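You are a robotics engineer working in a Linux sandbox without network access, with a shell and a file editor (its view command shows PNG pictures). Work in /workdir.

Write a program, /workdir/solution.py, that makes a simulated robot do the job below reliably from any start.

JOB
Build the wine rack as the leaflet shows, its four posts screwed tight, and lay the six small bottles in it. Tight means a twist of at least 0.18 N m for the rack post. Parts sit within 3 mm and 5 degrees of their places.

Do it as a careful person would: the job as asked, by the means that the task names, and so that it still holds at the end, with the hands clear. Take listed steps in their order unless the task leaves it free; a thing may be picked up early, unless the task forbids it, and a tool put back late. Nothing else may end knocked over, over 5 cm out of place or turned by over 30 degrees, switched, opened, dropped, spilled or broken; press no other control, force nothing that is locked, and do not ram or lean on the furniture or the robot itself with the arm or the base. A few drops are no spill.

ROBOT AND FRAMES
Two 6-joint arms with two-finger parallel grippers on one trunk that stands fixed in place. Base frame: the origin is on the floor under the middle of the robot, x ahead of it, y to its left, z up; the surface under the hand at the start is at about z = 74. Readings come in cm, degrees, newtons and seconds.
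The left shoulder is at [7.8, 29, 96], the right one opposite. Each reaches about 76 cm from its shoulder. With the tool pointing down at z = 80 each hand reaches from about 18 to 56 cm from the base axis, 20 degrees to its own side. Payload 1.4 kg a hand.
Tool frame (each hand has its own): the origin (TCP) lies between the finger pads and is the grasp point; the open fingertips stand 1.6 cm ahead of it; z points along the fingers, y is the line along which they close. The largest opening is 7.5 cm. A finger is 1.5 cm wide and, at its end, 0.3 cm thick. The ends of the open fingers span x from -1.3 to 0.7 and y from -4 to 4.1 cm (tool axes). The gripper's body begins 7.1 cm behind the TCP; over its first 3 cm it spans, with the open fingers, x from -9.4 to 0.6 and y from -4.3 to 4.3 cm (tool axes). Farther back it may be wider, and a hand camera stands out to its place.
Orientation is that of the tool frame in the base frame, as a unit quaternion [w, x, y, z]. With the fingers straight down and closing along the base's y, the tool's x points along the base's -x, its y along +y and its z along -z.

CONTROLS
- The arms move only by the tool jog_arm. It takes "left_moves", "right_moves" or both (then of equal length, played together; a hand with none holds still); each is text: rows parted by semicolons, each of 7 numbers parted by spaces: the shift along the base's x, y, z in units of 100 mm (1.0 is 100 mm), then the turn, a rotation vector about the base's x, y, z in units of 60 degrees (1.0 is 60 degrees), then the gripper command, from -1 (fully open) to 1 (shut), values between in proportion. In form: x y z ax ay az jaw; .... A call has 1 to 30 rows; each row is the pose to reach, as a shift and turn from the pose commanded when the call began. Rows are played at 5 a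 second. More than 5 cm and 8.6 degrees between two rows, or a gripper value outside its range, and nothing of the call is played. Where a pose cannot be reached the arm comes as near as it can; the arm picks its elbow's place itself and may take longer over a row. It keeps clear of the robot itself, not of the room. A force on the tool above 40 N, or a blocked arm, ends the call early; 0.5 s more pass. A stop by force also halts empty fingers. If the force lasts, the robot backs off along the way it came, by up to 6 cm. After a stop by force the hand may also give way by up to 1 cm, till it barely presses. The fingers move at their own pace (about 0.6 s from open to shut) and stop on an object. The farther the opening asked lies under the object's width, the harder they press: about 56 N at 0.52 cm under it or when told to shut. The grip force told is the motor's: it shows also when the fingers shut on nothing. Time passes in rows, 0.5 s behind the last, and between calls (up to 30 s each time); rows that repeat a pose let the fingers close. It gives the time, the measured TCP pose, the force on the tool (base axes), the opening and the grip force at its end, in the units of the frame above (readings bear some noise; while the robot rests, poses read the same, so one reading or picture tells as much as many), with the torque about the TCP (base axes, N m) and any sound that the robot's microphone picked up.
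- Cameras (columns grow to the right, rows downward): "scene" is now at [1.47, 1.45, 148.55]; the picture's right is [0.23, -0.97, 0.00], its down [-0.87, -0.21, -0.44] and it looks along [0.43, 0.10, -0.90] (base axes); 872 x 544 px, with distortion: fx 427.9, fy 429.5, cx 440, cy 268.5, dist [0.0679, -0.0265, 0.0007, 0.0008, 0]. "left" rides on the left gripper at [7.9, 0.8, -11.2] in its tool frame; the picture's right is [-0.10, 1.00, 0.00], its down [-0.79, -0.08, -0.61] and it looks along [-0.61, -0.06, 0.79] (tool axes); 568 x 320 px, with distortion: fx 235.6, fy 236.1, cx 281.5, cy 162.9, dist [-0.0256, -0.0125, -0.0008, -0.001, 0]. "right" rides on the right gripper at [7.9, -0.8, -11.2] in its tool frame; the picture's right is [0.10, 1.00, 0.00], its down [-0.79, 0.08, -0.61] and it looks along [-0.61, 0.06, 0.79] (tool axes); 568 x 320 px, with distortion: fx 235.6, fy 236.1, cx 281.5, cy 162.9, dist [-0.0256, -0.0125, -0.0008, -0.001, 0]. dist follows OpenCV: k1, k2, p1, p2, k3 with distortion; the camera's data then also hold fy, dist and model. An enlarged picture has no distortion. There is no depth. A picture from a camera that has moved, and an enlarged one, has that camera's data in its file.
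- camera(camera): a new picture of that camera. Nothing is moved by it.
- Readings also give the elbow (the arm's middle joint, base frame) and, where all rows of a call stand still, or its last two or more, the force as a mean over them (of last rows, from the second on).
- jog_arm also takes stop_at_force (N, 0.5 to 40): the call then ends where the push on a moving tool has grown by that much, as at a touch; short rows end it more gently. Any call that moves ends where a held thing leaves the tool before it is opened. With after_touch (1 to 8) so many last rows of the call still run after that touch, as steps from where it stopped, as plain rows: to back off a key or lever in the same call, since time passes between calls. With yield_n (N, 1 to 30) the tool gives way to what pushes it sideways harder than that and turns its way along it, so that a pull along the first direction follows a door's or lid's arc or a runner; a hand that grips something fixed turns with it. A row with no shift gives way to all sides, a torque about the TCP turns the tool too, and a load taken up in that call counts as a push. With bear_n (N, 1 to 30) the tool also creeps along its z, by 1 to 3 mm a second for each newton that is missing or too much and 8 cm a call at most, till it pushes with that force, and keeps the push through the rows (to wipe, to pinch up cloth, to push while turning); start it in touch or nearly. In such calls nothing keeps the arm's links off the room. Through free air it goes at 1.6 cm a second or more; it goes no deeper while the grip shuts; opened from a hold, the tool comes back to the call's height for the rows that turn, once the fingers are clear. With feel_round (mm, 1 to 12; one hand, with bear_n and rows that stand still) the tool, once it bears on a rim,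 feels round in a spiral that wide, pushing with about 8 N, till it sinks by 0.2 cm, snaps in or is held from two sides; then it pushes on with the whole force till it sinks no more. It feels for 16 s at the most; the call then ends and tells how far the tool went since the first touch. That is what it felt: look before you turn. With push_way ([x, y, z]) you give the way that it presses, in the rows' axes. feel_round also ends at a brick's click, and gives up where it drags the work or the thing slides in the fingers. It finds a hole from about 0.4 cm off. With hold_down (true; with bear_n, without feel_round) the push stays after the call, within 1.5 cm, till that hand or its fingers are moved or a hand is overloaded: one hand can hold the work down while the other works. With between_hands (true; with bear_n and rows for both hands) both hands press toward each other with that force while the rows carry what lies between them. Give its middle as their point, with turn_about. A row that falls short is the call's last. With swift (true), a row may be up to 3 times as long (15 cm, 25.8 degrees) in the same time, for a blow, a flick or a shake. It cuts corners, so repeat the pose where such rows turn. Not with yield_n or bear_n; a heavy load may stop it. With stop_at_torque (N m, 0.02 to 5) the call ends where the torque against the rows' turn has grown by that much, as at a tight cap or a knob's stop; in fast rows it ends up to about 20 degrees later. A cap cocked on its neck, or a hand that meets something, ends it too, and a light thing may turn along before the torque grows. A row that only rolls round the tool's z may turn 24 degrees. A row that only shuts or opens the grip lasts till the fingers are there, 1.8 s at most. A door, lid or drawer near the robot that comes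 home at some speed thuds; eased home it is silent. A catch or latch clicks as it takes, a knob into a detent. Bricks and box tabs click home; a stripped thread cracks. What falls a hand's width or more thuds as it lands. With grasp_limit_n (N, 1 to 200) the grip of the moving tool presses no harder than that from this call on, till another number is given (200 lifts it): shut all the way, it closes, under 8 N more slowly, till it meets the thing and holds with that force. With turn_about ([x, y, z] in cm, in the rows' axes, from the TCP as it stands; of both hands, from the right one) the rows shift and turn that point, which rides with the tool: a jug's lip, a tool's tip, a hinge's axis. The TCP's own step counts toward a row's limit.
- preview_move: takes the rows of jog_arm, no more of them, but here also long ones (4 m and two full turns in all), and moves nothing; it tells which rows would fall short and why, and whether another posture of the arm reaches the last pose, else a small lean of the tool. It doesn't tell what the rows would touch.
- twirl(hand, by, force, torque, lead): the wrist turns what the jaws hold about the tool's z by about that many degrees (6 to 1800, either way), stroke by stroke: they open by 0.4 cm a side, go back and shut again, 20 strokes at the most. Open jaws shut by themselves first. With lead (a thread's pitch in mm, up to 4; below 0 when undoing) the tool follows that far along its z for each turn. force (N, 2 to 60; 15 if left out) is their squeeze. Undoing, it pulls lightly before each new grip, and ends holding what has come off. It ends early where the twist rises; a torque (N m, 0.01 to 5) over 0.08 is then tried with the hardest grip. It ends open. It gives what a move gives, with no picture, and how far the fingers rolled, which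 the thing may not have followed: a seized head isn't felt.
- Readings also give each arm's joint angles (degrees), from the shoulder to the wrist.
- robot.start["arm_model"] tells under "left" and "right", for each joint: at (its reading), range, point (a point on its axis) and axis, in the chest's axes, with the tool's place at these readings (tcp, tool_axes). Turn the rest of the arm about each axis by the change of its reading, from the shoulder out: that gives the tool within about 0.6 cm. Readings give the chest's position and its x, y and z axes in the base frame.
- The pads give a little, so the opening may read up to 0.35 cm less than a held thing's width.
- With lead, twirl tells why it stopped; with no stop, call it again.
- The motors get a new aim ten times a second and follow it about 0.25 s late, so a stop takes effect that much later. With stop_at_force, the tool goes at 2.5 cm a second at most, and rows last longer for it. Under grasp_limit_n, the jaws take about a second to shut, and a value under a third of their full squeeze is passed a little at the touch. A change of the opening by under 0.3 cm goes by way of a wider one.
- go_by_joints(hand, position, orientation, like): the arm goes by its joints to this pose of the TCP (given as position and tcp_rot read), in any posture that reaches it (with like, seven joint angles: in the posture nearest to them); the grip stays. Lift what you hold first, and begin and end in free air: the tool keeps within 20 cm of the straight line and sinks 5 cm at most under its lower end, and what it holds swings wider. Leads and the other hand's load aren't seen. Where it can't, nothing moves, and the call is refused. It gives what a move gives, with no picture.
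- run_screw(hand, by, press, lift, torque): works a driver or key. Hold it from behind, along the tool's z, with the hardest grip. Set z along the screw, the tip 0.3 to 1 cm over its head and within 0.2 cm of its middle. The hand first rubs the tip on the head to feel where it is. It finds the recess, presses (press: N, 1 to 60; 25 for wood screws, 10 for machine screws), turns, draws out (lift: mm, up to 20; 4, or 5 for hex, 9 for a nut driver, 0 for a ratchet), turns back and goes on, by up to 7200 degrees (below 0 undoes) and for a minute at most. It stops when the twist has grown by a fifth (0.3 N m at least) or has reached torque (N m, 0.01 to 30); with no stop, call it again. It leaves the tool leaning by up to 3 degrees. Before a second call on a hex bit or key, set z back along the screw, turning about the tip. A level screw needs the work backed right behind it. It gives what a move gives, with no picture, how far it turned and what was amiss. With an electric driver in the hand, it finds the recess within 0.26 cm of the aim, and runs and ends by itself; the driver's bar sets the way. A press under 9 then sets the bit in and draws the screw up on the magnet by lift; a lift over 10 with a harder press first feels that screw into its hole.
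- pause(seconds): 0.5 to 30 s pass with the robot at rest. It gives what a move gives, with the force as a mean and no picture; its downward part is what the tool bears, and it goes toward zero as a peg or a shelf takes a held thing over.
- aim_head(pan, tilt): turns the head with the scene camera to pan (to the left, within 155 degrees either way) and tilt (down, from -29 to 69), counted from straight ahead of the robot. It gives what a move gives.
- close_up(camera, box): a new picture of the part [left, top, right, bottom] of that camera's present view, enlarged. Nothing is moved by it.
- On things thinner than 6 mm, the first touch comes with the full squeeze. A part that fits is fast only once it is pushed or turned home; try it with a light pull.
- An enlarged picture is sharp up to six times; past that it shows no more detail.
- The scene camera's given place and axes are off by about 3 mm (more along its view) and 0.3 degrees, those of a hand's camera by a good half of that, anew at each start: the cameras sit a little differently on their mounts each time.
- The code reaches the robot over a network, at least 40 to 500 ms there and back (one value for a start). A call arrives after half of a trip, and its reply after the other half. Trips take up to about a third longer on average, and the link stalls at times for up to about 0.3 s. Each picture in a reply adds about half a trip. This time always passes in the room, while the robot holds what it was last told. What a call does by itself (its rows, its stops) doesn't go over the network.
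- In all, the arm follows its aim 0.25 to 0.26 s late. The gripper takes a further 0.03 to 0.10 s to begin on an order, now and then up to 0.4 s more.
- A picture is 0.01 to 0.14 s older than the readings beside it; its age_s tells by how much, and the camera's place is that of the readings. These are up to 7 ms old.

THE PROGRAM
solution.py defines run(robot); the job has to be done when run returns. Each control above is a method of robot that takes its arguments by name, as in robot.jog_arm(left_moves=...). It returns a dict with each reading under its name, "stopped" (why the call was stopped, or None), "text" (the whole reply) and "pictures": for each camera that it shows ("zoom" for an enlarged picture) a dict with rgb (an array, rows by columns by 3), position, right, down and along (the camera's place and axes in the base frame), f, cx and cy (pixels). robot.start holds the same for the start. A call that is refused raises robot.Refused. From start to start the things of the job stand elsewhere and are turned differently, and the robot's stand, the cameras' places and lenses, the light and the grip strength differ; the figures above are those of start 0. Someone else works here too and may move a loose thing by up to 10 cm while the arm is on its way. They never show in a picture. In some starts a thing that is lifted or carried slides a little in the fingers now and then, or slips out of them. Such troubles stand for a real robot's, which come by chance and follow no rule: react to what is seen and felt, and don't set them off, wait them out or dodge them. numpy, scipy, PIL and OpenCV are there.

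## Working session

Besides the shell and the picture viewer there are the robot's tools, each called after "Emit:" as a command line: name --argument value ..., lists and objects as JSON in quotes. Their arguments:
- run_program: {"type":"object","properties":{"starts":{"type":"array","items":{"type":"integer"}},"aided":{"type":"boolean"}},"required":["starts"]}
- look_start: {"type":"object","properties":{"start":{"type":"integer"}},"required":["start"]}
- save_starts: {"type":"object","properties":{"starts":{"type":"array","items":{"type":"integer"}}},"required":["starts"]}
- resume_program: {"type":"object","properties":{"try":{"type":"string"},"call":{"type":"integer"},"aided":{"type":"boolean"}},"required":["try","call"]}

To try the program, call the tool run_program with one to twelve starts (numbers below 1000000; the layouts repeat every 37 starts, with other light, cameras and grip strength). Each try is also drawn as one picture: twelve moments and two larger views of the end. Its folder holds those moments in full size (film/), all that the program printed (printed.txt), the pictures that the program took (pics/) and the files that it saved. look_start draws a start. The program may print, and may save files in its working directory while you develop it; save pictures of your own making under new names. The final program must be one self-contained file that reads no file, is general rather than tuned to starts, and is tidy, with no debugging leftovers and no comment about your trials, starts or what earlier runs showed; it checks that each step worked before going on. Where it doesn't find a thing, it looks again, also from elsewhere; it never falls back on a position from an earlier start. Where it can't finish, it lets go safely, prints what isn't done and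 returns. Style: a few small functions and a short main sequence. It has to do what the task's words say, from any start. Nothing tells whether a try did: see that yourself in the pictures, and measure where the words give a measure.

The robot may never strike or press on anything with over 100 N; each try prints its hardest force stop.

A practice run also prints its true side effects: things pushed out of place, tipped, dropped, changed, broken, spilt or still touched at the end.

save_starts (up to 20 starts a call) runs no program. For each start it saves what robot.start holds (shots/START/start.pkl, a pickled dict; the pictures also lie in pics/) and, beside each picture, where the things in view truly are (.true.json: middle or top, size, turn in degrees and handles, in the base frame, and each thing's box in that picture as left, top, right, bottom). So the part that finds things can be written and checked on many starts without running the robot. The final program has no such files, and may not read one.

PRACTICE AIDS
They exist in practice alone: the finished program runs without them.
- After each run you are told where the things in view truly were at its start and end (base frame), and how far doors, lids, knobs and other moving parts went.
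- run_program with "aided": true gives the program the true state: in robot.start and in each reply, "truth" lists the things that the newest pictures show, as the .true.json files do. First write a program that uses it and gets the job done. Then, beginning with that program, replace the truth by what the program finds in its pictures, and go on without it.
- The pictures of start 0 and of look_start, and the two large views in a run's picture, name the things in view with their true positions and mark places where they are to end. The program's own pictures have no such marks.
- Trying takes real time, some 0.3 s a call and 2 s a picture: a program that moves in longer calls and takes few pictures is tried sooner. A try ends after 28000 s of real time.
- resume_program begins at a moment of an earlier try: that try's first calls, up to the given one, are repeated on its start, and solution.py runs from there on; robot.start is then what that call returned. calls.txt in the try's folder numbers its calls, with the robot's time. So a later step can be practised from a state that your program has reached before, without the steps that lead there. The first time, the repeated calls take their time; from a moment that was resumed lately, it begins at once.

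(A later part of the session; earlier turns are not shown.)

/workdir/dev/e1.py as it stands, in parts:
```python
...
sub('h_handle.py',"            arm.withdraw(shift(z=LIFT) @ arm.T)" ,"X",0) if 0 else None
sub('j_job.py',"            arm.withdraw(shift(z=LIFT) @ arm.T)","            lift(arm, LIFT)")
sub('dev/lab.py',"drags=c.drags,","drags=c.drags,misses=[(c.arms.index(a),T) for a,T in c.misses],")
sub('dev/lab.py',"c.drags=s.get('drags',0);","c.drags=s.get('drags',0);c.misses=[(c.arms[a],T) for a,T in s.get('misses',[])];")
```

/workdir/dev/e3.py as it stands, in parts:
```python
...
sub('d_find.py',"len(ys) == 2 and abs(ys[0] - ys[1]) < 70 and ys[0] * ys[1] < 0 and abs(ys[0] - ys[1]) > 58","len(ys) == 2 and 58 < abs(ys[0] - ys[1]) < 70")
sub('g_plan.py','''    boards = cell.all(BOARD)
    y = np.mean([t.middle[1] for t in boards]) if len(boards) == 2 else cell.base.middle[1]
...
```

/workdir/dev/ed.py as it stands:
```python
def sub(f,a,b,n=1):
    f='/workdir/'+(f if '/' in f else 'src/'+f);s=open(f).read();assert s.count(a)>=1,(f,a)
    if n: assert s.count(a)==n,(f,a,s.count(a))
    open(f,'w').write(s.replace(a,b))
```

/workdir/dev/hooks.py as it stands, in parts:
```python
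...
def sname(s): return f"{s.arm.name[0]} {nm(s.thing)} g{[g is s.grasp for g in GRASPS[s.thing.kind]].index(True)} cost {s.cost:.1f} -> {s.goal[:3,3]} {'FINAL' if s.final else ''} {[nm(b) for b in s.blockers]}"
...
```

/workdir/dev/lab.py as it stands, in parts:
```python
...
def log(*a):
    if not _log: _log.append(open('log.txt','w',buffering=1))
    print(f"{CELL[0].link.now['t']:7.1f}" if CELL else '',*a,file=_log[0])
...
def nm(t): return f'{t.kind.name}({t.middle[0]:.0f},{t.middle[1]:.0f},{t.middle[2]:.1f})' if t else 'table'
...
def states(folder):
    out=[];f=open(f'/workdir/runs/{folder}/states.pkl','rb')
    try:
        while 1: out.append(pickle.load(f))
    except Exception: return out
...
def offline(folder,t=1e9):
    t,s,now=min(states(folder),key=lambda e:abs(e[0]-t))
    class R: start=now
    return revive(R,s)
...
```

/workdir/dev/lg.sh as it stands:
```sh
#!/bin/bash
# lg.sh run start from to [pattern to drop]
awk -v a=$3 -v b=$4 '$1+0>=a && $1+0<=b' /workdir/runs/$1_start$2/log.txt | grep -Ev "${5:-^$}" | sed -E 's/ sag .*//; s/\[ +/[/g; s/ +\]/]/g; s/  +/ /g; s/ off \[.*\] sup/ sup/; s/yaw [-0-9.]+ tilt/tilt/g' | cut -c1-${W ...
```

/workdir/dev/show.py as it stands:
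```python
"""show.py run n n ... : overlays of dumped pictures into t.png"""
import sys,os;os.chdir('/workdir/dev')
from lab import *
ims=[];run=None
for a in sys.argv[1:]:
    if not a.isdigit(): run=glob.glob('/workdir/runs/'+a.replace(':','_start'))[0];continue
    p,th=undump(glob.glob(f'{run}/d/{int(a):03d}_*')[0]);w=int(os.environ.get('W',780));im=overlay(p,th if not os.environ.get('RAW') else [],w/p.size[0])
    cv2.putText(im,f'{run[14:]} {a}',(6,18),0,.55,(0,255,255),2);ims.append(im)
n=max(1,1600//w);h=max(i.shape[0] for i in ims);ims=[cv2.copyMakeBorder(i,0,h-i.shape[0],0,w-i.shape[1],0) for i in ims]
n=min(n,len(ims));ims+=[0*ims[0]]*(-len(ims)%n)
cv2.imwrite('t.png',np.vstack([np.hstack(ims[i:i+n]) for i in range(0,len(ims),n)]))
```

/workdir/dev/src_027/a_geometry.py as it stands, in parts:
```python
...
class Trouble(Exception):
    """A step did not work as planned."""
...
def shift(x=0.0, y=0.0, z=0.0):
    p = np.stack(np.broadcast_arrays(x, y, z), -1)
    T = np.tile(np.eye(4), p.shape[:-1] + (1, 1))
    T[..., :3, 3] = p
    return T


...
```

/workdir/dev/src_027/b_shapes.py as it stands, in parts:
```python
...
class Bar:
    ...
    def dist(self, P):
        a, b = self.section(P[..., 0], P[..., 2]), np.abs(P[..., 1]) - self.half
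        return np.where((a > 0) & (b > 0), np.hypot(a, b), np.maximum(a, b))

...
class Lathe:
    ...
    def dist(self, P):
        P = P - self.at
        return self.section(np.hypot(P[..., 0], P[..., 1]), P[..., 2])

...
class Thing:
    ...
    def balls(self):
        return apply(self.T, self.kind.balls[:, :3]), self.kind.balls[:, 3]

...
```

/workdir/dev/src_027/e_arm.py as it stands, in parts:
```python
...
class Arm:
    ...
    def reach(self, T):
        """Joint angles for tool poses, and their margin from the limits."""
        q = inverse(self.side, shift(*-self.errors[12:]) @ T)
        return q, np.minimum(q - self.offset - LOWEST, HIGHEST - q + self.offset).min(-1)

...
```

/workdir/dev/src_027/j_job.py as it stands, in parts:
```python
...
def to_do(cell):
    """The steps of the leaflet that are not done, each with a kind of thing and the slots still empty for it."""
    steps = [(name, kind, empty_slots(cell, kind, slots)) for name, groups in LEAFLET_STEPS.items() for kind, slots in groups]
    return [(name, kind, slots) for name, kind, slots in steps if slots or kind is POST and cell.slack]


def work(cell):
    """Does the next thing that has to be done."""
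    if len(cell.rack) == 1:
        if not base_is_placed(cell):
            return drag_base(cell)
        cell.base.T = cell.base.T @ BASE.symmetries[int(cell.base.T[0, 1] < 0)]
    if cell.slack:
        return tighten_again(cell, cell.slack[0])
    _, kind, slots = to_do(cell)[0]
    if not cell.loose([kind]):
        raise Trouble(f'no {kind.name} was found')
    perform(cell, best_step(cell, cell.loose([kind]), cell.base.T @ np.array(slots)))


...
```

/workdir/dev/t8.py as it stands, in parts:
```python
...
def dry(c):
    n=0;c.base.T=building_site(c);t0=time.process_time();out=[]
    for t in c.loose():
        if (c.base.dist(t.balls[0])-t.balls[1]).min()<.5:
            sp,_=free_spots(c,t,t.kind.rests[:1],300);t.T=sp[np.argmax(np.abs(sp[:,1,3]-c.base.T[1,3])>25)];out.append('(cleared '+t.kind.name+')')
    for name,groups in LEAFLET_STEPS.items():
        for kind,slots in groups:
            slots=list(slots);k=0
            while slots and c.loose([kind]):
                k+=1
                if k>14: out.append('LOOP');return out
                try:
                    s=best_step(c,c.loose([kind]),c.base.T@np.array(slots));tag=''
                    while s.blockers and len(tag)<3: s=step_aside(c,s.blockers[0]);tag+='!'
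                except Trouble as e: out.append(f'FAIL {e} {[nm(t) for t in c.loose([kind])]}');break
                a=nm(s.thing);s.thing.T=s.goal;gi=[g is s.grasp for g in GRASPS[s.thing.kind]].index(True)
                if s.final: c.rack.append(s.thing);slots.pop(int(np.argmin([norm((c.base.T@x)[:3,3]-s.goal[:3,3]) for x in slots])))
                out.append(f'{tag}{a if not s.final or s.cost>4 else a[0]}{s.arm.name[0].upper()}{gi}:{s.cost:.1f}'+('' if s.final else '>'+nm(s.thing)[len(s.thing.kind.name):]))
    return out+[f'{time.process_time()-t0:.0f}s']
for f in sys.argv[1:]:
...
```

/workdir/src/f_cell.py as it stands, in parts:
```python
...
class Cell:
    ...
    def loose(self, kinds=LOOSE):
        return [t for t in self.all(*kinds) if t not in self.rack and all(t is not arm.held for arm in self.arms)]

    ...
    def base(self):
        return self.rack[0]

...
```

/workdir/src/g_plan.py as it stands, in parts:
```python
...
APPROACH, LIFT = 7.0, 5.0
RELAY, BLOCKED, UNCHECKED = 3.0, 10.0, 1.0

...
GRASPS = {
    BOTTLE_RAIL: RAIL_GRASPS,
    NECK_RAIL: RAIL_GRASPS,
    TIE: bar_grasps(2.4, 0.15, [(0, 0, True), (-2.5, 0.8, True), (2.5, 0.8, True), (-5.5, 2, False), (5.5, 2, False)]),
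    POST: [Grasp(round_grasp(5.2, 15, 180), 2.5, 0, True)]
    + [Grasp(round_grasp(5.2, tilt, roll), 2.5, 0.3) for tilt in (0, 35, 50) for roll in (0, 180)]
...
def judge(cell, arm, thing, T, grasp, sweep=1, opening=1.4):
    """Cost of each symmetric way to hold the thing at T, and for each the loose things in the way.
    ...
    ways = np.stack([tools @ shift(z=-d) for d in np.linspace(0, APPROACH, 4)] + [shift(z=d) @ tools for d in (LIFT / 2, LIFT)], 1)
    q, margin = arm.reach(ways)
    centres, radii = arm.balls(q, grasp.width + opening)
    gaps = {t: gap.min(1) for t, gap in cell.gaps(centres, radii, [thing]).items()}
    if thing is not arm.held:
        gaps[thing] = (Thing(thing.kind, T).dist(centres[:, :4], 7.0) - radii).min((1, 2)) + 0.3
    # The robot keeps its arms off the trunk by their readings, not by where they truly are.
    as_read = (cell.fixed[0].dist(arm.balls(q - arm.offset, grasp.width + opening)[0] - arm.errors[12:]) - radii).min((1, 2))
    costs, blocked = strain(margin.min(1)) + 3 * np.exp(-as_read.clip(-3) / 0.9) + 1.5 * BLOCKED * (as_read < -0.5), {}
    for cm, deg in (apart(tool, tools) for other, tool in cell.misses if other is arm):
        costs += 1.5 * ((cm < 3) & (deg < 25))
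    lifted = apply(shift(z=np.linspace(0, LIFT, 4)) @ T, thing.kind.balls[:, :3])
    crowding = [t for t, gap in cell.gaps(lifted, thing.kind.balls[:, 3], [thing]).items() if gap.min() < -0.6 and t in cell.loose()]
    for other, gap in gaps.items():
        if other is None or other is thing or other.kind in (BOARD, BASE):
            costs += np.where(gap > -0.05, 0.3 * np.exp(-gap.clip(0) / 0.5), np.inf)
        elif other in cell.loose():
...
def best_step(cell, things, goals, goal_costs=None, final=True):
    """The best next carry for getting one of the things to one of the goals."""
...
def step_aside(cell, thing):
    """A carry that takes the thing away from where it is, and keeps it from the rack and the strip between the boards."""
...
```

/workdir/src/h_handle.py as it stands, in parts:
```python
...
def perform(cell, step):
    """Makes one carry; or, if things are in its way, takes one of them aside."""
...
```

```bash
cd /workdir/dev; cat > t39.py <<'EOF'
from lab import *
c=offline('027_start77',1040)
p=c.loose([POST])[0];print(p.T,c.arms[0].offset,c.arms[1].offset)
for a in c.arms:
    print(a.name,[f'{k}:{judge(c,a,p,p.T,g)[0].min():.1f}' for k,g in enumerate(GRASPS[POST])])
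_,kind,slots=to_do(c)[0]
for _ in range(3):
    s=best_step(c,[p],c.base.T@np.array(slots));print(sname(s),s.goal[:3,2])
EOF
python3 t39.py; ./lg.sh 027 77 1040 1125 | head -50
```

```text
[[-0.    0.44  0.9  15.44]
 [-0.   -0.9   0.44 -6.06]
 [ 1.    0.    0.   75.3 ]
 [ 0.    0.    0.    1.  ]] [-0.05 -0.99  1.16  4.62 -0.18 -2.1 ] [ 0.72 -0.27 -0.17  3.58  2.24 -0.33]
left ['0:inf', '1:inf', '2:inf', '3:inf', '4:inf', '5:inf', '6:inf', '7:inf', '8:inf', '9:inf', '10:inf', '11:inf', '12:inf', '13:5.4', '14:inf', '15:inf', '16:inf', '17:inf', '18:inf', '19:inf', '20:inf', '21:inf', '22:inf']
right ['0:inf', '1:inf', '2:inf', '3:inf', '4:inf', '5:inf', '6:inf', '7:inf', '8:inf', '9:inf', '10:inf', '11:inf', '12:inf', '13:5.3', '14:inf', '15:inf', '16:inf', '17:inf', '18:inf', '19:inf', '20:inf', '21:inf', '22:inf']
r post(20,-4,75.3) g13 cost 20.9 -> [ 28.4  -33.24  76.1 ]  [] [ 0.12 -0.99  0.  ]
r post(20,-4,75.3) g13 cost 21.9 -> [ 26.63 -42.7   76.1 ]  [] [0. 1. 0.]
r post(20,-4,75.3) g13 cost 22.0 -> [ 28.81 -41.66  76.1 ]  [] [-0. -1.  0.]
 1040.3 shut 2.44
 1041.9 trial J6 78.7 75.3 z 82.28 w 2.44 [0.42, 0.45, 0.47] [8.1, -8.1, 0.1] 5] Y -119.0 tilt 0
 1047.5 move l 8 [41.69 0.25 88.72] err [0.12 -0.14 -0.22 0.02 -0.3 0.33] dq [0.11 0.34 -0.04 -0.39 0.24 0.44]
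 1047.5 look l 269 ok moved [-0.12 -0.04 -0.14 -0.11 0.19 -0.11] sup 0.81 767
 1047.5 track 270 base(38,-12,76.1) 6 [-0. 0.12 -0. -0. 0. -0.35] 0.72 275
 1047.5 views [0.19 0.09 -0.26 -0.04 0.48 0.24 0.05 -0.02 -0.15 0.02 -0. -0.02]
 1047.5 post seen [0.05 0.1 -0.01 -0.04 0.31 -0.] (np.float64(0.7986577181208053), 149) [271, 272]
 1047.5 FINISH post(43,2,82.2) true-model [-0.17 0.03 0.05] tilt 0 | base true-model [-0.15 0.05 -0.] tilt 0
 1047.5 PICK call 550 r post(20,-4,75.3) g13 cost 22.3 -> [30.99 -32.52 76.1] [] true-model [11.92 5.05 6.9] tilt 0
 1077.5 move l 7 [-10.24 55.66 105.31] err [-0.36 0.48 0.35 1.24 1.67 -0.23] dq [0.33 -0.34 -0.27 -1.36 0.67 -0.08]
 1087.3 move r 1 [20.28 -3.11 94.68] err [-0.31 0.44 -0.21 0.36 0.37 0.25] dq [0.63 0.44 -0.08 -0.48 -0.55 0.31]
 1087.3 look r 273 ok moved [0.33 0.15 -0.01 0.07 -0.67 0.22] sup 0.85 998
 1087.3 track 274 post(20,-4,75.3) 1 [-0.14 0.19 -0.01 0.03 -0.03 -1.31] 0.63 49
 1091.1 move r 1 [20.58 -3.79 82.79] err [0.08 -0.3 -0.09 -0.31 0.21 0.3] dq [-0.33 0.11 0.21 0.11 0.1 -0.63]
 1091.1 look r 275 ok moved [0.06 0.17 0.01 0.17 -0.05 0.37] sup 0.83 629
 1091.1 track 276 post(20,-4,75.3) 1 [0.11 -0.15 0.02 -0.13 0.71 0.86] 0.83 46
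 1094.0 move r 4 [20.15 -3.67 79.81] err [0.02 0.11 0.07 0.18 -0.19 -0.46] dq [0.02 -0.21 0.04 -0.13 -0.02 0.49]
 1094.0 look r 277 ok moved [0.23 -0.12 0.01 -0.17 -0.09 -0.32] sup 0.77 519
 1094.0 track 278 post(20,-4,75.2) 1 [0.06 -0.03 0.02 -0.36 0.72 0.64] 0.55 85
 1096.4 move r 2 [20.16 -3.98 78.59] err [0.13 -0.16 -0.06 0.16 -0.12 -0.01] dq [-0.32 -0.18 0.43 -0.41 0.06 -0.31]
 1097.7 >> 562 jog_arm ["right hand out of reach, approached as far as the arm can: row 2 (row 2: the arm would meet the robot's body; short by 0.9 cm and 0.0 degrees)"]
 1097.7 move r 3 [19.96 -4.13 77.67] err [0.43 -0.07 1.76 0.03 0.07 -0.02] dq [-0.69 -2.33 -1.17 3.58 0.05 -0.68]
 1098.8 >> 563 jog_arm ["right hand out of reach, approached as far as the arm can: row 1 (row 1: the arm would meet the robot's body; short by 0.6 cm and 1.0 degrees)"]
 1098.8 move r 2 [19.92 -4.1 77.62] err [0.39 -0.04 1.7 0.01 0.06 -0.02] dq [-0.59 -2.23 -1.17 3.48 0.05 -0.58]
 1099.8 >> 564 jog_arm ["right hand out of reach, approached as far as the arm can: row 1 (row 1: the arm would meet the robot's body; short by 0.5 cm and 1.0 degrees)"]
 1099.8 move r 2 [19.92 -4.1 77.62] err [0.39 -0.04 1.7 0.01 0.06 -0.02] dq [-0.59 -2.23 -1.17 3.48 0.05 -0.58]
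 1100.9 >> 565 jog_arm ["right hand out of reach, approached as far as the arm can: row 1 (row 1: the arm would meet the robot's body; short by 0.5 cm and 1.0 degrees)"]
 1100.9 move r 2 [19.92 -4.1 77.62] err [0.39 -0.04 1.7 0.01 0.06 -0.02] dq [-0.59 -2.23 -1.17 3.48 0.05 -0.58]
 1106.4 TROUBLE call 568 the fingers did not close on it
 1106.4 shut 4.47
 1111.9 move r 8 [22.91 -2.18 87.44] err [1.51 1.07 2.01 1.08 -0.42 0.37] dq [-0.96 1.02 -6.84 4.86 -0.05 -1.37]
 1111.9 SURVEY call 571
 1111.9 resync right [1.3 -1.39 6.74 -4.7 1.1 2.96]
 1123.2 move r 1 [-10.52 -54.87 105.41] err [-0.01 0.28 0.49 -0.36 0.48 0.13] dq [-0.21 -0.71 -0.33 0.46 0.1 -0.38]
 1123.2 track 279 base(38,-12,76.1) 6 [0.02 -0. -0. 0. -0. 0.01] 0.89 887
 1123.2 track 280 board(35,-44,74.5) 1 [0.08 0.19 0.07 -0.86 0.68 -0.5] 0.97 122
 1123.2 track 281 board(36,19,74.2) 1 [0.07 0.04 -0.23 -0.44 -0.44 -0.15] 0.99 116
 1123.2 track 282 bottle(28,-14,76.4) 1 [0.08 0.02 -0.15 0.53 -0.12 0.3] 0.87 97
 1123.2 track 283 bottle(26,41,83.2) 1 [0. 0.04 -0.05 0.06 0.07 0.] 0.88 91
 1123.2 track 284 bottle(40,31,84.1) 1 [0.01 0.01 0. -0. -0. -0.] 0.81 89
 1123.2 track 285 bottle(66,-51,76.5) 1 [0.14 -0.08 -0.12 -0.97 -0.96 0.65] 0.78 88
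 1123.2 track 286 bottle(19,-51,84.0) 1 [-0.01 -0.02 -0.02 -0. 0.05 0.] 0.78 63
 1123.2 track 287 bottle(20,24,84.0) 1 [0.01 0.01 -0.03 -0.01 -0. 0.] 0.89 70
 1123.2 track 288 neck rail(42,-64,75.8) 1 [-0. -0.01 -0. -0.16 -0.04 0.06] 0.96 312
 1123.2 track 289 bottle rail(36,14,76.2) 1 [-0.03 0.01 0.04 0.55 0.06 0.02] 0.93 291
 1123.2 track 290 cross tie(44,-45,75.4) 1 [0.01 -0.01 -0.04 0.51 0.28 -0.18] 0.99 143
 1123.2 track 291 cross tie(45,19,75.3) 1 [0.04 0.02 -0.09 0.03 0.19 0.02] 0.98 143
 1123.2 track 292 post(19,-3,75.2) 1 [-0.66 1.01 0.12 -0.6 0.79 -1.35] 0.59 39
 1123.2 PICK call 580 r post(19,-3,75.2) g13 cost 26.9 -> [51.31 -8.41 75.3] [] true-model [12.5 4.12 6.96] tilt 0
```

```bash
cd /workdir/dev; cat > t39.py <<'EOF'
from lab import *
c=offline('027_start77',1040)
p=c.loose([POST])[0]
def why(arm,thing,T,grasp,opening=1.4):
    tools = T @ thing.kind.symmetries @ grasp.G
    k=np.argsort(tools[:,2,2])[:5]
    tools=tools[k]
    ways = np.stack([tools @ shift(z=-d) for d in np.linspace(0, APPROACH, 4)] + [shift(z=d) @ tools for d in (LIFT / 2, LIFT)], 1)
    q, margin = arm.reach(ways)
    centres, radii = arm.balls(q, grasp.width + opening)
    gaps = {t: gap.min(1) for t, gap in c.gaps(centres, radii, [thing]).items()}
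    gaps[thing] = (Thing(thing.kind, T).dist(centres[:, :4], 7.0) - radii).min((1, 2)) + 0.3
    as_read = (c.fixed[0].dist(arm.balls(q - arm.offset, grasp.width + opening)[0] - arm.errors[12:]) - radii)
    print('   margin',margin.min(1),'asread',as_read.min((1,2)),as_read[0].min(0).argmin(),{nm(t):g for t,g in gaps.items() if g.min()<.5})
a=c.arms[1]
for k in (11,13,18,19,20,21,22):
    print(k);why(a,p,p.T,GRASPS[POST][k])
EOF
python3 t39.py
```

```text
11
   margin [20.44 27.57  9.82 30.84 -4.76] asread [ 0.01  0.13 -0.07  0.28 -0.11] 12 {'table': array([ 0.18, -0.34, -0.34, -0.76, -0.76]), 'base(38,-12,76.1)': array([ 1.16,  0.54,  1.44, -0.52,  1.88]), 'bottle(28,-14,76.5)': array([ 0.04, -0.85,  0.88, -1.5 ,  1.74]), 'neck rail(33,-13,77.4)': array([-0.67, -1.7 ,  0.17, -2.35,  0.86]), 'post(32,1,82.2)': array([-1.9 , -3.14, -1.82, -1.82, -0.78])}
13
   margin [37.27 46.36 25.2  49.15 10.06] asread [ 0.26  0.21 -0.25 -1.42 -1.42] 12 {'table': array([ 0.25, -0.27, -0.27, -0.7 , -0.7 ]), 'trunk(-4,0,71.2)': array([ 1.04,  0.35,  0.67, -1.13, -0.48]), 'neck(0,0,121.0)': array([ 3.  ,  3.  ,  1.93,  3.  , -0.03]), 'bottle(28,-14,76.5)': array([ 1.11,  0.08,  2.08, -0.97,  3.  ]), 'neck rail(33,-13,77.4)': array([ 1.43,  0.52,  2.29, -0.38,  3.  ]), 'post(32,1,82.2)': array([0.67, 0.  , 0.7 , 0.74, 1.3 ])}
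18
   margin [17.9  25.06  7.   28.25 -8.71] asread [1.39 1.51 1.31 1.65 0.2 ] 12 {'table': array([ 0.18, -0.34, -0.34, -0.76, -0.76]), 'base(38,-12,76.1)': array([ 0.39,  0.31,  0.72, -0.52,  0.88]), 'bottle(28,-14,76.5)': array([ 0.19, -0.67,  1.04, -1.37,  1.83]), 'neck rail(33,-13,77.4)': array([-1.33, -1.7 , -0.98, -2.2 , -0.08]), 'post(32,1,82.2)': array([-3.22, -3.22, -3.08, -3.07, -1.94]), 'post(43,1,82.2)': array([3.  , 1.49, 3.  , 0.  , 3.  ])}
19
   margin [35.68 44.68 23.57 50.22  8.11] asread [ 0.87  0.19  0.53 -1.03 -0.79] 117 {'table': array([ 0.25, -0.27, -0.27, -0.7 , -0.7 ]), 'trunk(-4,0,71.2)': array([ 1.04,  0.39,  0.76, -0.17, -0.48]), 'bottle(28,-14,76.5)': array([ 0.77, -0.39,  1.79, -1.11,  2.52]), 'neck rail(33,-13,77.4)': array([ 0.47, -0.65,  1.34, -1.22,  2.32]), 'post(32,1,82.2)': array([-0.78, -0.78, -0.78, -0.78,  0.1 ])}
20
   margin [ 13.15  20.51   1.39  23.61 -19.91] asread [2.   2.   1.9  2.   0.16] 0 {'table': array([ 0.18, -0.12, -0.12, -0.33, -0.33]), 'base(38,-12,76.1)': array([-0.34,  0.3 , -0.67, -0.14, -0.43]), 'bottle(28,-14,76.5)': array([ 1.38,  0.4 ,  1.82, -0.55,  1.97]), 'neck rail(33,-13,77.4)': array([-0.98, -1.82, -0.06, -2.15,  0.51]), 'post(32,1,82.2)': array([-3.14, -3.1 , -2.5 , -2.66, -2.02]), 'post(43,1,82.2)': array([ 3.  ,  0.09,  3.  , -2.2 ,  3.  ])}
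21
   margin [32.76 41.65 20.5  46.95  4.23] asread [ 0.83  0.71  0.49  0.97 -0.83] 117 {'table': array([ 0.25, -0.05, -0.05, -0.27, -0.27]), 'trunk(-4,0,71.2)': array([ 1.21,  1.46,  0.76,  1.91, -0.48]), 'bottle(28,-14,76.5)': array([ 1.5 ,  0.55,  1.92, -0.59,  2.14]), 'neck rail(33,-13,77.4)': array([-0.15, -0.8 ,  0.86, -1.46,  2.  ]), 'post(32,1,82.2)': array([-3.01, -3.03, -2.56, -2.5 , -0.98])}
22
   margin [52.13 43.09 42.13 36.27 25.47] asread [-1.96 -2.46 -2.27 -3.62 -3.37] 117 {'table': array([ 0.28, -0.02, -0.02, -0.24, -0.24]), 'trunk(-4,0,71.2)': array([-2.01, -2.61, -2.19, -2.75, -3.13]), 'neck(0,0,121.0)': array([ 2.24,  3.  ,  0.16,  3.  , -1.79]), 'bottle(28,-14,76.5)': array([ 1.59,  0.81,  2.04, -0.08,  2.2 ]), 'post(32,1,82.2)': array([0.38, 0.26, 0.22, 0.34, 1.5 ])}
```

```bash
cd /workdir/dev; cat > t38.py <<'EOF'
from ed import sub
sub('g_plan.py','3 * np.exp(-as_read.clip(-3) / 0.9) + 1.5 * BLOCKED * (as_read < -0.5)','5 * np.exp(-as_read.clip(-0.8) / 0.8) + 1.5 * BLOCKED * (as_read < -0.8)')
sub('j_job.py','''def work(cell):
''','''def hemmed_in(cell):
    """The loose things that the growing rack would make hard to take."""
    def hardship(thing, rack):
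        then = copy.copy(cell)
        then.rack, then.things = rack, rack + cell.all(BOARD, LEAFLET)
        return min(judge(then, arm, thing, thing.T, grasp)[0].min() + grasp.cost for arm in cell.arms for grasp in GRASPS[thing.kind])

    whole = cell.rack + [Thing(kind, cell.base.T @ slot) for _, kind, slots in to_do(cell) for slot in slots]
    near = [t for t in cell.loose() if cell.base.dist(t.balls[0], 16).min() < 15]
    return [t for t in near if hardship(t, whole) > max(HARD, hardship(t, cell.rack) + 1.5)]


def next_step(cell):
    _, kind, slots = to_do(cell)[0]
    urgent = hemmed_in(cell) if cell.wary else []
    if urgent and all(t.kind is not kind for t in urgent):
        return step_aside(cell, urgent[0])
    if not cell.loose([kind]):
        raise Trouble(f'no {kind.name} was found')
    return best_step(cell, [t for t in urgent or cell.loose() if t.kind is kind], cell.base.T @ np.array(slots))


def work(cell):
''')
sub('j_job.py','''    _, kind, slots = to_do(cell)[0]
    if not cell.loose([kind]):
        raise Trouble(f'no {kind.name} was found')
    perform(cell, best_step(cell, cell.loose([kind]), cell.base.T @ np.array(slots)))
''','''    perform(cell, next_step(cell))
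''')
sub('g_plan.py','RELAY, BLOCKED, UNCHECKED = 3.0, 10.0, 1.0','RELAY, BLOCKED, UNCHECKED, HARD = 3.0, 10.0, 1.0, 5.0')
EOF
python3 t38.py
cat > t40.py <<'EOF'
"""dry run from the moment when the base is placed in a real run"""
from lab import *
import re
def dry(c):
    t0=time.process_time();out=[];c.wary=True;c.misses=[]
    c.base.T = c.base.T @ BASE.symmetries[int(c.base.T[0, 1] < 0)]
    h=hemmed_in(c);out.append(f'HEM{[nm(t) for t in h]} {time.process_time()-t0:.1f}s')
    if os.environ.get('ONLY') and not h: return out
    for k in range(40):
        if not to_do(c): break
        try:
            s=next_step(c);tag=''
            while s.blockers and len(tag)<3: s=step_aside(c,s.blockers[0]);tag+='!'
        except Trouble as e: out.append(f'FAIL {e}');break
        a=nm(s.thing);s.thing.T=s.goal;gi=[g is s.grasp for g in GRASPS[s.thing.kind]].index(True)
        if s.final: c.rack.append(s.thing)
        out.append(f'{tag}{a if not s.final or s.cost>5 else a[0]}{s.arm.name[0].upper()}{gi}:{s.cost:.1f}'+('' if s.final else '>'+nm(s.thing)[len(s.thing.kind.name):]))
    return out+[f'{time.process_time()-t0:.0f}s']
for f in sys.argv[1:]:
    L=open(f'/workdir/runs/{f}/log.txt').read().split('\n')
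    d=[i for i,l in enumerate(L) if ' DRAG ' in l]
    p=[l for l in L[d[-1] if d else 0:] if ' PICK ' in l]
    if not p: print(f,'none');continue
    c=offline(f,float(p[0].split()[0]));print(f,int(f.split('start')[1])%37,len(c.loose()),*dry(c),flush=True)
EOF
cd /workdir/dev; (ONLY=1 python3 t40.py $(cd ../runs; ls -d 027_*) > o1.txt 2>&1 &  ONLY=1 python3 t40.py $(cd ../runs; ls -d 025_* 022_start{39,41,46,50,62,63,68} 019_start12) > o2.txt 2>&1; wait); cat o1.txt o2.txt
```

```text
Traceback (most recent call last):
  File "/workdir/dev/t40.py", line 24, in <module>
    c=offline(f,float(p[0].split()[0]));print(f,int(f.split('start')[1])%37,len(c.loose()),*dry(c),flush=True)
                                                                                            ~~~^^^
  File "/workdir/dev/t40.py", line 6, in dry
    c.base.T = c.base.T @ BASE.symmetries[int(c.base.T[0, 1] < 0)]
               ^^^^^^
  File "/workdir/src/f_cell.py", line 33, in base
    return self.rack[0]
           ~~~~~~~~~^^^
IndexError: list index out of range
019_start12 12 16 HEM['post(29,-9,79.0)'] 5.3s post(29,-9,79.0)R0:2.0>(31,-38,79.8) bL3:3.5 nL0:1.6 pR0:1.9 pR0:1.7 pR0:1.8 pL0:1.7 bL4:2.2 bL2:4.3 bR2:4.4 bottle rail(61,-6,75.4)L5:6.3 nR1:1.9 cL1:4.0 cross tie(54,-39,75.4)R1:6.1 bR4:2.3 bL4:3.4 bottle(60,-64,76.5)R10:13.4>(43,-40,77.3) bR4:3.3 38s
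022_start39 2 16 HEM[] 5.4s
022_start41 4 16 HEM[] 5.8s
022_start46 9 16 HEM[] 6.6s
Traceback (most recent call last):
  File "/workdir/dev/t40.py", line 24, in <module>
    c=offline(f,float(p[0].split()[0]));print(f,int(f.split('start')[1])%37,len(c.loose()),*dry(c),flush=True)
                                                                                            ~~~^^^
  File "/workdir/dev/t40.py", line 6, in dry
    c.base.T = c.base.T @ BASE.symmetries[int(c.base.T[0, 1] < 0)]
               ^^^^^^
  File "/workdir/src/f_cell.py", line 33, in base
    return self.rack[0]
           ~~~~~~~~~^^^
IndexError: list index out of range
```

```bash
cd /workdir/dev; cat > t38.py <<'EOF'
from ed import sub
sub('j_job.py','def hardship(thing, rack):','def costs(thing, rack):')
sub('j_job.py','return min(judge(then, arm, thing, thing.T, grasp)[0].min() + grasp.cost for arm in cell.arms for grasp in GRASPS[thing.kind])','return (judge(then, arm, thing, thing.T, grasp)[0].min() + grasp.cost for grasp in GRASPS[thing.kind] for arm in cell.arms)')
sub('j_job.py','''    near = [t for t in cell.loose() if cell.base.dist(t.balls[0], 16).min() < 15]
    return [t for t in near if hardship(t, whole) > max(HARD, hardship(t, cell.rack) + 1.5)]
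''','''    hard = [t for t in cell.loose() if cell.base.dist(t.balls[0], 16).min() < 15 and all(cost > HARD for cost in costs(t, whole))]
    return [t for t in hard if min(costs(t, whole)) > min(costs(t, cell.rack)) + 1.5]
''')
sub('dev/lab.py',"t,s,now=min(states(folder),key=lambda e:abs(e[0]-t))","t,s,now=min(states(folder)[::-1],key=lambda e:abs(e[0]-t))")
EOF
python3 t38.py
cd /workdir/dev; (ONLY=1 python3 t40.py $(cd ../runs; ls -d 027_*) > o1.txt 2>&1 &  ONLY=1 python3 t40.py $(cd ../runs; ls -d 025_* 022_start{39,41,46,50,62,63,68}) > o2.txt 2>&1; wait); cat o1.txt o2.txt
```

```text
027_start16 16 16 HEM[] 2.4s
027_start19 19 16 HEM[] 0.2s
027_start20 20 16 HEM['neck rail(39,9,76.7)'] 0.9s neck rail(39,9,76.7)L6:3.2>(42,31,76.6) bR0:1.8 nR0:1.5 pL0:1.7 pR0:1.9 pL0:1.7 pR0:1.5 bR4:2.2 bR2:4.3 bR2:4.4 bR1:4.2 nL3:3.2 cR1:2.1 cL1:2.0 bL4:2.6 bL4:3.6 bottle(29,45,76.5)L5:11.8>(33,23,77.3) bottle(33,23,77.3)R2:5.2 14s
027_start21 21 16 HEM[] 0.2s
027_start22 22 16 HEM[] 0.0s
027_start23 23 16 HEM['post(26,8,79.0)'] 7.3s post(26,8,79.0)L0:2.2>(29,30,79.8) bR0:1.7 nL0:1.8 pR0:1.5 pL0:1.8 post(24,-53,75.3)R11:10.1>(37,4,80.5) pL0:1.7 !bottle(26,39,84.0)L2:2.9>(26,50,83.2) post(18,39,79.8)L1:12.8>(24,13,79.0) pR0:2.5 bL4:2.2 bL4:4.4 bL2:4.5 bL9:2.7 nR0:2.3 cR0:1.9 cL0:2.2 bR2:2.7 bottle(38,-60,76.5)R7:10.3>(45,-39,77.3) bR4:3.6 bottle(20,-17,83.3)R15:10.2>(26,-26,84.0) bR4:3.6 64s
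027_start24 24 16 HEM[] 0.0s
027_start27 27 16 HEM['neck rail(35,-28,76.7)'] 1.0s neck rail(35,-28,76.7)R0:9.1>(38,-6,77.3) neck rail(38,-6,77.3)R6:3.3>(55,-46,75.8) bR0:1.9 nL0:1.9 pL0:1.5 pL0:1.7 pR0:1.6 pR0:1.8 bL2:2.4 bL2:4.4 bR2:4.4 bR9:4.9 nR6:2.3 cL1:1.9 cR0:2.0 bR0:3.3 bottle(25,50,76.5)L5:7.8>(34,44,83.2) bL4:3.1 bottle(20,-65,76.5)R7:10.5>(44,-42,77.3) bR4:3.5 11s
027_start30 30 16 HEM['post(30,-10,79.0)'] 6.1s post(30,-10,79.0)L0:2.5>(49,25,79.8) bR1:2.0 nR0:1.5 pR0:1.6 pL0:1.7 pR0:1.7 pL0:1.8 bR4:2.2 bL2:4.3 bL4:4.8 bL3:3.1 nL1:2.4 cR0:1.7 cross tie(60,-2,74.6)R5:6.3 bL0:3.1 bottle(60,-57,83.3)R0:5.1 bottle(35,-64,76.5)R7:10.4>(47,-42,77.3) bR4:3.4 36s
027_start35 35 16 HEM[] 0.2s
027_start77 3 16 HEM['bottle(28,-14,76.5)', 'post(20,-4,75.3)'] 7.7s bottle(28,-14,76.5)L0:4.3>(50,38,83.2) post(20,-4,75.3)L18:5.7>(55,11,79.0) bR0:1.4 nR0:1.7 pL0:1.6 pL0:1.8 pR0:2.3 post(27,26,79.8)L1:7.4>(26,-4,79.0) pR0:1.7 bR4:2.2 bL2:4.3 bottle(26,41,83.2)L4:5.2 bR9:2.9 nR0:1.8 cR0:2.0 cL0:2.2 bL4:2.5 bL0:4.3 bottle(66,-51,76.5)R11:13.2>(31,-43,77.3) bR6:3.8 30s
027_start88 14 16 HEM[] 1.0s
022_start39 2 16 HEM[] 0.2s
022_start41 4 16 HEM[] 0.2s
022_start46 9 16 HEM[] 0.1s
022_start50 13 16 HEM[] 0.6s
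022_start62 25 16 HEM[] 0.5s
022_start63 26 16 HEM[] 1.7s
022_start68 31 16 HEM['neck rail(56,1,75.9)'] 1.5s neck rail(56,1,75.9)L6:6.8>(46,42,76.6) bR1:1.9 nL0:1.7 pR0:1.6 pL0:1.7 pL0:1.7 pR0:1.6 bL4:2.2 bR2:4.2 bottle(44,-36,84.0)R2:5.1 bL1:3.0 nL6:4.2 cR1:1.9 cL5:4.1 bL4:2.4 bottle(42,-55,76.5)R6:5.9 bottle(48,60,76.5)L7:10.3>(48,37,77.3) bL4:3.3 9s
025_start37 0 16 HEM[] 0.3s
025_start38 1 16 HEM['post(18,12,79.0)'] 4.6s post(18,12,79.0)L2:7.5>(40,37,79.8) bL0:1.7 nL0:1.4 pR0:1.7 pR0:1.9 pL0:1.7 pL0:4.4 bL4:2.2 bottle(50,-36,84.0)R4:5.2 bottle(23,-25,84.0)R4:5.4 bR7:2.1 nR7:2.5 cR0:1.9 cL0:1.6 bL2:2.7 bottle(37,61,76.5)L7:10.3>(30,42,77.3) bL4:3.4 bottle(64,-22,76.5)R9:12.3>(48,-34,77.3) bR4:3.4 34s
025_start40 3 16 HEM['bottle(27,-14,76.5)'] 3.9s bottle(27,-14,76.5)L0:3.9>(48,39,83.2) bR0:1.4 nR0:1.7 pL0:1.6 pR0:2.3 pL0:2.8 !bottle(26,40,83.2)L2:2.6>(37,39,83.2) post(23,37,75.3)L9:9.4>(26,8,79.8) pR0:1.7 bR4:2.2 bL2:4.3 bottle(48,39,83.2)L4:5.2 bR9:2.9 nR0:1.9 cR0:2.0 cL0:2.2 bL4:2.5 bL0:4.4 bottle(65,-51,76.5)R11:19.0>(40,-46,77.3) bottle(40,-46,77.3)R5:9.8>(42,-48,84.0) bR4:3.3 20s
025_start44 7 16 HEM['post(29,4,79.0)'] 4.4s post(29,4,79.0)L0:2.2>(30,48,79.0) bL1:2.0 nL0:1.5 pL0:1.5 pR0:1.6 pR0:2.7 post(61,-35,79.1)R4:7.9>(23,-1,79.0) pL0:1.7 bR4:2.1 bR2:4.3 bL4:4.7 bR1:1.8 nR1:3.2 cR0:1.9 cL1:2.0 bL0:2.7 bR4:4.1 bottle(37,35,77.3)L7:10.5>(41,33,77.3) bL4:3.6 23s
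025_start45 8 16 HEM['post(26,-3,79.0)'] 3.9s post(26,-3,79.0)R0:2.4>(44,-43,79.8) bR0:2.0 nL0:1.8 pR0:1.7 pL0:1.6 pR0:2.3 post(21,-18,79.0)R1:7.2>(23,-6,79.0) pL0:1.7 bR4:2.1 bR2:4.3 bL2:4.4 bL9:2.8 nR1:2.3 cL0:2.0 cR0:2.2 bL4:2.3 bL4:3.4 bottle(45,-60,76.5)R7:10.3>(42,-36,77.3) bR4:3.4 16s
025_start47 10 16 HEM['post(22,-12,79.0)'] 4.5s post(22,-12,79.0)R1:2.5>(23,-42,79.8) bL9:2.8 nL0:1.5 pR0:1.8 pR0:1.8 pR0:2.4 post(40,-37,79.8)R1:8.3>(23,-8,79.0) pL0:2.1 bR4:2.2 bR4:4.5 bR4:4.7 bR0:2.2 nR0:3.7 cL0:2.1 cR0:2.2 bL2:2.6 bL4:3.4 bottle(22,43,83.2)L4:5.5 26s
025_start48 11 16 HEM[] 0.4s
025_start51 14 16 HEM[] 1.1s
025_start52 15 16 HEM['neck rail(35,17,76.7)'] 1.2s neck rail(35,17,76.7)L6:3.5>(57,38,75.8) bR0:2.3 nR0:1.5 pR0:1.5 pR0:1.8 pL0:1.7 post(21,9,79.0)L1:6.7>(24,13,79.0) pL0:1.6 bR4:2.1 bL2:4.3 bL2:4.3 bL9:3.0 nL1:2.9 cR1:1.9 cL0:2.3 bL4:2.4 bR4:3.5 bottle(21,-35,84.0)R0:5.1 10s
025_start53 16 16 HEM[] 1.9s
025_start54 17 16 HEM[] 0.2s
025_start55 18 16 HEM[] 0.2s
```

```bash
cd /workdir/dev; cat > t38.py <<'EOF'
import re
f='/workdir/src/j_job.py';s=open(f).read()
a=s.index('def hemmed_in');b=s.index('def next_step')
s=s[:a]+'''def hemmed_in(cell, thing):
    """Whether the parts that come before the thing's turn would make it hard to take; at its turn, whether the whole rack would."""
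    def costs(rack):
        then = copy.copy(cell)
        then.rack, then.things = rack, rack + cell.all(BOARD, LEAFLET)
        return (judge(then, arm, thing, thing.T, grasp)[0].min() + grasp.cost for grasp in GRASPS[thing.kind] for arm in cell.arms)

    steps = list(itertools.takewhile(lambda step: step[1] is not thing.kind, to_do(cell))) or to_do(cell)
    grown = cell.rack + [Thing(kind, cell.base.T @ slot) for _, kind, slots in steps for slot in slots]
    near = cell.base.dist(thing.balls[0], 16).min() < 15
    return near and all(cost > HARD for cost in costs(grown)) and min(costs(grown)) > min(costs(cell.rack)) + 1.5


'''+s[b:]
s=s.replace("urgent = hemmed_in(cell) if cell.wary else []","urgent = [t for t in cell.loose() if cell.wary and hemmed_in(cell, t)]")
open(f,'w').write(s)
from ed import sub
sub('dev/t40.py',"h=hemmed_in(c)","h=[t for t in c.loose() if hemmed_in(c,t)]")
EOF
python3 t38.py
cd /workdir/dev; (python3 t40.py 027_start{77,20,27,23,30} > o1.txt 2>&1 &  python3 t40.py 025_start{38,44,45,47,52} 022_start68 019_start12 > o2.txt 2>&1; wait); cat o1.txt o2.txt
```

```text
027_start77 3 16 HEM['post(20,-4,75.3)'] 4.5s post(20,-4,75.3)L13:9.7>(49,36,75.3) bR0:1.4 nR7:2.1 pL0:1.6 pR0:2.3 pL0:2.8 post(49,36,75.3)L15:19.0>(55,34,75.3) post(55,34,75.3)L8:10.5>(49,-4,79.0) pR0:1.8 bottle(28,-14,76.5)L17:12.7>(26,-12,76.5) bL4:3.1 bR2:4.4 bL2:4.4 bR9:2.9 nR0:1.8 cR0:2.0 cL0:2.1 bL4:2.4 bL0:4.3 bottle(66,-51,76.5)R11:12.9>(43,-40,77.3) bR6:3.9 42s
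027_start20 20 16 HEM[] 0.1s bR0:1.8 nL1:2.1 pL0:1.7 pR0:2.0 pL0:1.7 pR0:1.6 bR4:2.2 bR2:4.3 bL2:4.4 bR1:4.2 nR1:1.9 cR1:2.1 cL1:2.0 bR2:2.6 bL4:3.6 bottle(29,45,76.5)L5:11.4>(25,-18,83.2) bR4:4.3 8s
027_start27 27 16 HEM[] 0.1s bR6:2.0 nR0:1.5 pL0:1.5 pL0:1.8 pR0:1.6 pR0:1.8 bL2:2.4 bR2:4.4 bL2:4.4 bottle rail(35,19,76.2)R9:6.0 nL9:2.7 cL1:1.9 cR0:2.0 bR0:3.3 bottle(25,50,76.5)L5:7.9>(38,44,83.2) bL4:3.1 bottle(20,-65,76.5)R7:10.5>(28,-40,77.3) bR4:3.4 6s
027_start23 23 16 HEM[] 0.5s bR0:1.7 nL0:1.8 pR0:1.8 pR0:1.7 post(24,-53,75.3)R18:9.0>(27,-53,79.0) pR0:1.8 !bottle(26,39,84.0)L2:2.8>(23,50,83.2) post(18,39,79.8)L1:11.3>(24,39,79.8) pL0:1.5 bL4:2.3 bL4:4.4 bL2:4.5 bL9:2.7 nR0:2.3 cR0:1.9 cL0:2.2 bR2:2.7 bottle(38,-60,76.5)R7:10.3>(43,-35,77.3) bR4:3.5 bottle(20,-17,83.3)R15:10.3>(27,-28,84.0) bR4:3.6 29s
027_start30 30 16 HEM[] 0.6s bR1:2.0 nR6:1.5 pL0:2.1 pR0:1.6 pL0:1.6 pR0:1.7 bR4:2.2 bL2:4.3 bL4:4.8 bL3:3.1 nL1:2.4 cR0:1.7 cross tie(60,-2,74.6)R5:6.3 bL0:3.1 bottle(60,-57,83.3)R0:5.1 bottle(35,-64,76.5)R7:10.4>(50,-43,77.3) bR4:3.4 21s
025_start38 1 16 HEM[] 3.6s bL0:1.7 nL0:1.4 post(18,12,79.0)L2:11.5>(26,25,79.8) pR0:1.7 pR0:1.9 pL0:1.5 pL0:4.4 bL4:2.2 bottle(50,-36,84.0)R4:5.2 bottle(23,-25,84.0)R4:5.4 bR7:2.1 nR7:2.5 cR0:1.9 cL0:1.6 bL2:2.7 bottle(37,61,76.5)L7:10.1>(46,35,77.3) bL4:3.4 bottle(64,-22,76.5)R9:12.1>(47,-30,77.3) bR4:3.5 29s
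025_start44 7 16 HEM[] 0.1s bL1:2.1 nL0:1.6 pR0:1.8 pR0:1.8 pR0:2.7 post(61,-35,79.1)R4:7.7>(26,-2,79.0) pL0:1.6 bR4:2.1 bR2:4.3 bL4:4.7 bR1:1.8 nR1:3.2 cR0:1.9 cL1:2.0 bL0:2.7 bR4:4.1 bottle(37,35,77.3)L7:10.3>(36,31,77.3) bL4:3.5 14s
025_start45 8 16 HEM[] 0.1s bR0:2.0 nL6:2.0 pL0:1.7 pL0:1.6 pR0:2.3 post(21,-18,79.0)R1:7.0>(24,-15,79.0) pR0:1.6 bR4:2.1 bR2:4.3 bL2:4.4 bL9:2.8 nR1:2.3 cL0:2.0 cR0:2.2 bL4:2.3 bL4:3.4 bottle(45,-60,76.5)R7:10.3>(49,-38,77.3) bR4:3.4 8s
025_start47 10 16 HEM[] 0.1s bL9:2.8 nL0:1.6 pR0:2.3 pR0:1.8 pR0:2.4 post(40,-37,79.8)R1:7.8>(35,-5,80.5) pL0:1.6 bR4:2.2 bR4:4.5 bR4:4.7 bR0:2.2 nR0:3.7 cL0:2.1 cR0:2.2 bL2:2.6 bL4:3.4 bottle(22,43,83.2)L4:5.5 14s
025_start52 15 16 HEM[] 0.1s bR0:2.3 nL0:1.6 pR0:1.6 pR0:1.9 pL0:1.7 post(21,9,79.0)L1:6.6>(25,7,79.0) pL0:1.6 bR4:2.1 bL2:4.3 bL2:4.3 bL9:2.9 nR0:2.5 cR1:1.9 cL0:2.3 bL4:2.4 bR4:3.5 bottle(21,-35,84.0)R0:5.1 6s
022_start68 31 16 HEM[] 0.1s bR1:2.0 nR5:3.9 pR0:1.6 pL0:1.7 pL0:1.8 pR0:1.6 bL4:2.2 bR2:4.3 bL2:4.4 bL1:3.1 nL0:2.2 cR3:3.9 cL5:4.1 bR0:2.7 bottle(42,-55,76.5)R6:5.9 bottle(48,60,76.5)L7:10.5>(37,40,77.3) bL4:3.3 4s
019_start12 12 16 HEM[] 0.6s bL3:3.5 nL0:1.7 pR0:1.6 pR0:1.8 pR0:1.9 pL0:1.7 bL4:2.2 bL2:4.3 bR2:4.4 bottle rail(61,-6,75.4)L5:6.4 nR1:1.9 cL1:4.0 cross tie(54,-39,75.4)R1:6.1 bR4:2.3 bL4:3.4 bottle(60,-64,76.5)R10:13.4>(40,-38,77.3) bR4:3.6 14s
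```

```bash
cd /workdir/dev; cat > t38.py <<'EOF'
from ed import sub
sub('g_plan.py','5 * np.exp(-as_read.clip(-0.8) / 0.8) + 1.5 * BLOCKED * (as_read < -0.8)','BLOCKED * np.exp(-as_read.clip(-0.5) / 0.6)')
EOF
python3 t38.py
cd /workdir/dev; (python3 t40.py 027_start{77,16,35,23} 022_start63 > o1.txt 2>&1 &  python3 t40.py 025_start{38,45,52,53,54} 027_start88 > o2.txt 2>&1; wait); cat o1.txt o2.txt
```

```text
027_start77 3 16 HEM['post(20,-4,75.3)'] 4.2s post(20,-4,75.3)R21:14.3>(28,19,79.8) bR0:1.3 nR7:2.1 pL0:1.5 pL0:1.6 pR0:2.2 post(27,26,79.8)L1:7.5>(27,9,79.8) pR0:1.7 bottle(28,-14,76.5)L17:13.4>(26,-19,76.5) bR4:2.1 bL2:4.3 bottle(26,41,83.2)L4:5.1 bR9:2.8 nR0:1.7 cR0:1.9 cL0:2.0 bL0:3.3 bottle(26,-19,76.5)R10:12.9>(30,-42,77.3) bR4:3.3 bottle(66,-51,76.5)R11:14.5>(33,24,77.3) bL6:4.5 53s
027_start16 16 16 HEM[] 0.7s bL0:1.3 nR0:1.6 pR0:1.5 pL0:1.5 post(25,54,79.1)L1:7.4>(25,7,79.0) pR0:1.5 !bottle(50,11,83.2)L5:2.5>(47,43,84.0) post(20,-47,79.1)R1:8.8>(25,-7,79.0) pL0:1.6 bR4:2.0 bR2:4.2 bL2:4.4 bR9:2.4 neck rail(19,6,75.8)L1:7.7 cR0:1.7 cL0:1.7 bR0:2.4 bL4:3.5 bL4:3.3 30s
027_start35 35 16 HEM[] 0.1s bR0:1.7 nR0:1.7 pL0:1.6 pR0:1.3 post(33,29,79.8)L1:7.1>(25,-11,79.0) pR0:1.6 post(21,-23,79.0)R2:8.4>(25,-19,79.0) pR0:3.1 bR4:2.3 bL4:4.4 bottle(19,-49,84.0)R2:5.6 bR9:2.9 nR0:1.7 cL1:1.9 cR1:2.0 bL2:3.3 bL0:4.7 bottle(64,-53,76.5)R11:13.0>(37,-45,77.3) bR6:4.1 8s
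027_start23 23 16 HEM[] 0.8s bR0:1.6 nL0:1.7 pR0:1.7 pR0:1.6 post(24,-53,75.3)R11:9.4>(37,5,80.5) pL0:1.7 !bottle(26,39,84.0)L2:2.9>(23,49,83.2) post(18,39,79.8)L1:11.9>(25,37,79.8) pL0:1.4 bL4:2.4 bL4:4.3 bL2:4.4 bL9:2.6 nR0:2.2 cR0:1.8 cL0:2.1 bR2:2.6 bottle(38,-60,76.5)R7:9.9>(43,-39,77.3) bR4:3.3 bottle(20,-17,83.3)R15:10.3>(27,-32,84.0) bR0:3.7 50s
022_start63 26 16 HEM[] 0.4s bR0:1.5 nL0:1.6 post(20,10,79.0)L1:7.0>(23,6,79.0) pL0:1.7 post(21,-10,79.0)R1:6.7>(24,-10,79.0) pR0:1.5 post(50,49,75.3)L14:16.6>(25,1,75.3) post(25,1,75.3)L8:8.1>(26,51,79.0) pL0:1.4 post(59,-37,75.3)R17:22.1>(26,-3,75.3) post(26,-3,75.3)L8:9.8>(49,0,79.0) pR0:2.1 bL4:2.2 bR2:4.3 bL2:4.3 bL9:2.7 nR0:1.8 cL0:1.9 cross tie(51,-10,74.6)R12:7.5 bR4:2.4 bL4:3.7 bottle(38,-60,76.5)R7:9.9>(42,-38,77.3) bR4:3.2 67s
025_start38 1 16 HEM[] 3.5s bL0:1.6 nL0:1.3 post(18,12,79.0)L2:15.3>(26,25,79.8) pR0:1.5 pR0:1.8 pL0:1.4 post(22,36,79.8)L0:5.2 bL4:2.1 bottle(50,-36,84.0)R4:5.1 bottle(23,-25,84.0)R4:5.3 bR7:2.0 nR7:2.4 cR0:1.8 cL0:1.5 bL2:2.5 bottle(37,61,76.5)L7:9.9>(46,35,77.3) bL4:3.3 bottle(64,-22,76.5)R9:11.8>(47,-30,77.3) bR4:3.4 37s
025_start45 8 16 HEM[] 0.2s bR0:1.9 nR0:1.8 pL0:1.6 pL0:1.5 pR0:2.2 post(21,-18,79.0)R1:6.7>(24,-17,79.0) pR0:1.5 bR4:2.0 bR2:4.2 bL2:4.3 bL9:2.9 nL0:2.2 cR0:2.1 cL0:1.9 bL4:2.2 bL4:3.3 bottle(45,-60,76.5)R7:10.1>(49,-36,77.3) bR4:3.3 12s
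025_start52 15 16 HEM[] 0.2s bR0:2.2 nL0:1.5 pR0:1.4 pR0:1.8 pL0:1.6 post(21,9,79.0)L1:6.5>(25,2,79.0) pL0:1.5 bL4:2.1 bL2:4.2 bR2:4.2 bL9:2.8 nR0:2.4 cL0:2.2 cR1:1.8 bL4:2.3 bR4:3.4 bottle(21,-35,84.0)R0:5.0 10s
025_start53 16 16 HEM[] 0.1s bL0:1.3 nR0:1.5 pR0:1.5 pL0:1.5 post(25,54,79.0)L1:7.2>(24,7,79.0) pR0:1.5 !bottle(50,11,83.2)L5:2.5>(47,44,84.0) post(20,-46,79.0)R1:8.7>(23,-8,79.0) pL0:1.7 bR4:2.0 bR2:4.2 bL2:4.3 bR9:2.4 FAIL no way to move a neck rail 17s
025_start54 17 16 HEM[] 0.1s bR0:1.7 nR0:1.4 pR0:1.4 pR0:1.7 pL0:3.1 post(19,9,79.0)L2:7.7>(24,3,79.0) pL0:1.5 bR4:2.0 bR2:4.2 bL2:4.6 bL8:4.4 nL7:2.3 cL1:1.8 cR0:2.0 bL4:2.2 bottle(50,49,76.5)L6:10.7>(39,26,77.3) bL4:3.4 bottle(46,-64,76.5)R7:11.4>(36,-43,77.3) bR4:3.2 8s
027_start88 14 16 HEM[] 0.6s bR0:1.9 nR0:1.4 pR0:1.4 pL0:1.5 pR0:1.5 !bottle rail(35,14,76.2)L0:3.9>(36,30,76.2) post(34,18,76.1)L11:13.2>(35,-24,80.5) pR0:2.2 bR4:2.1 bL2:4.1 bR4:4.5 bottle rail(36,30,76.2)L6:8.5>(41,8,76.2) bR1:2.8 nL1:2.1 cR0:1.8 cL1:1.9 bottle(39,44,76.5)L5:6.8>(42,40,83.2) bL2:2.2 bottle(24,20,77.3)L6:10.5>(27,23,77.3) bL4:3.3 bottle(66,-52,76.5)R11:14.0>(52,-15,76.5) bR6:4.5 49s
```

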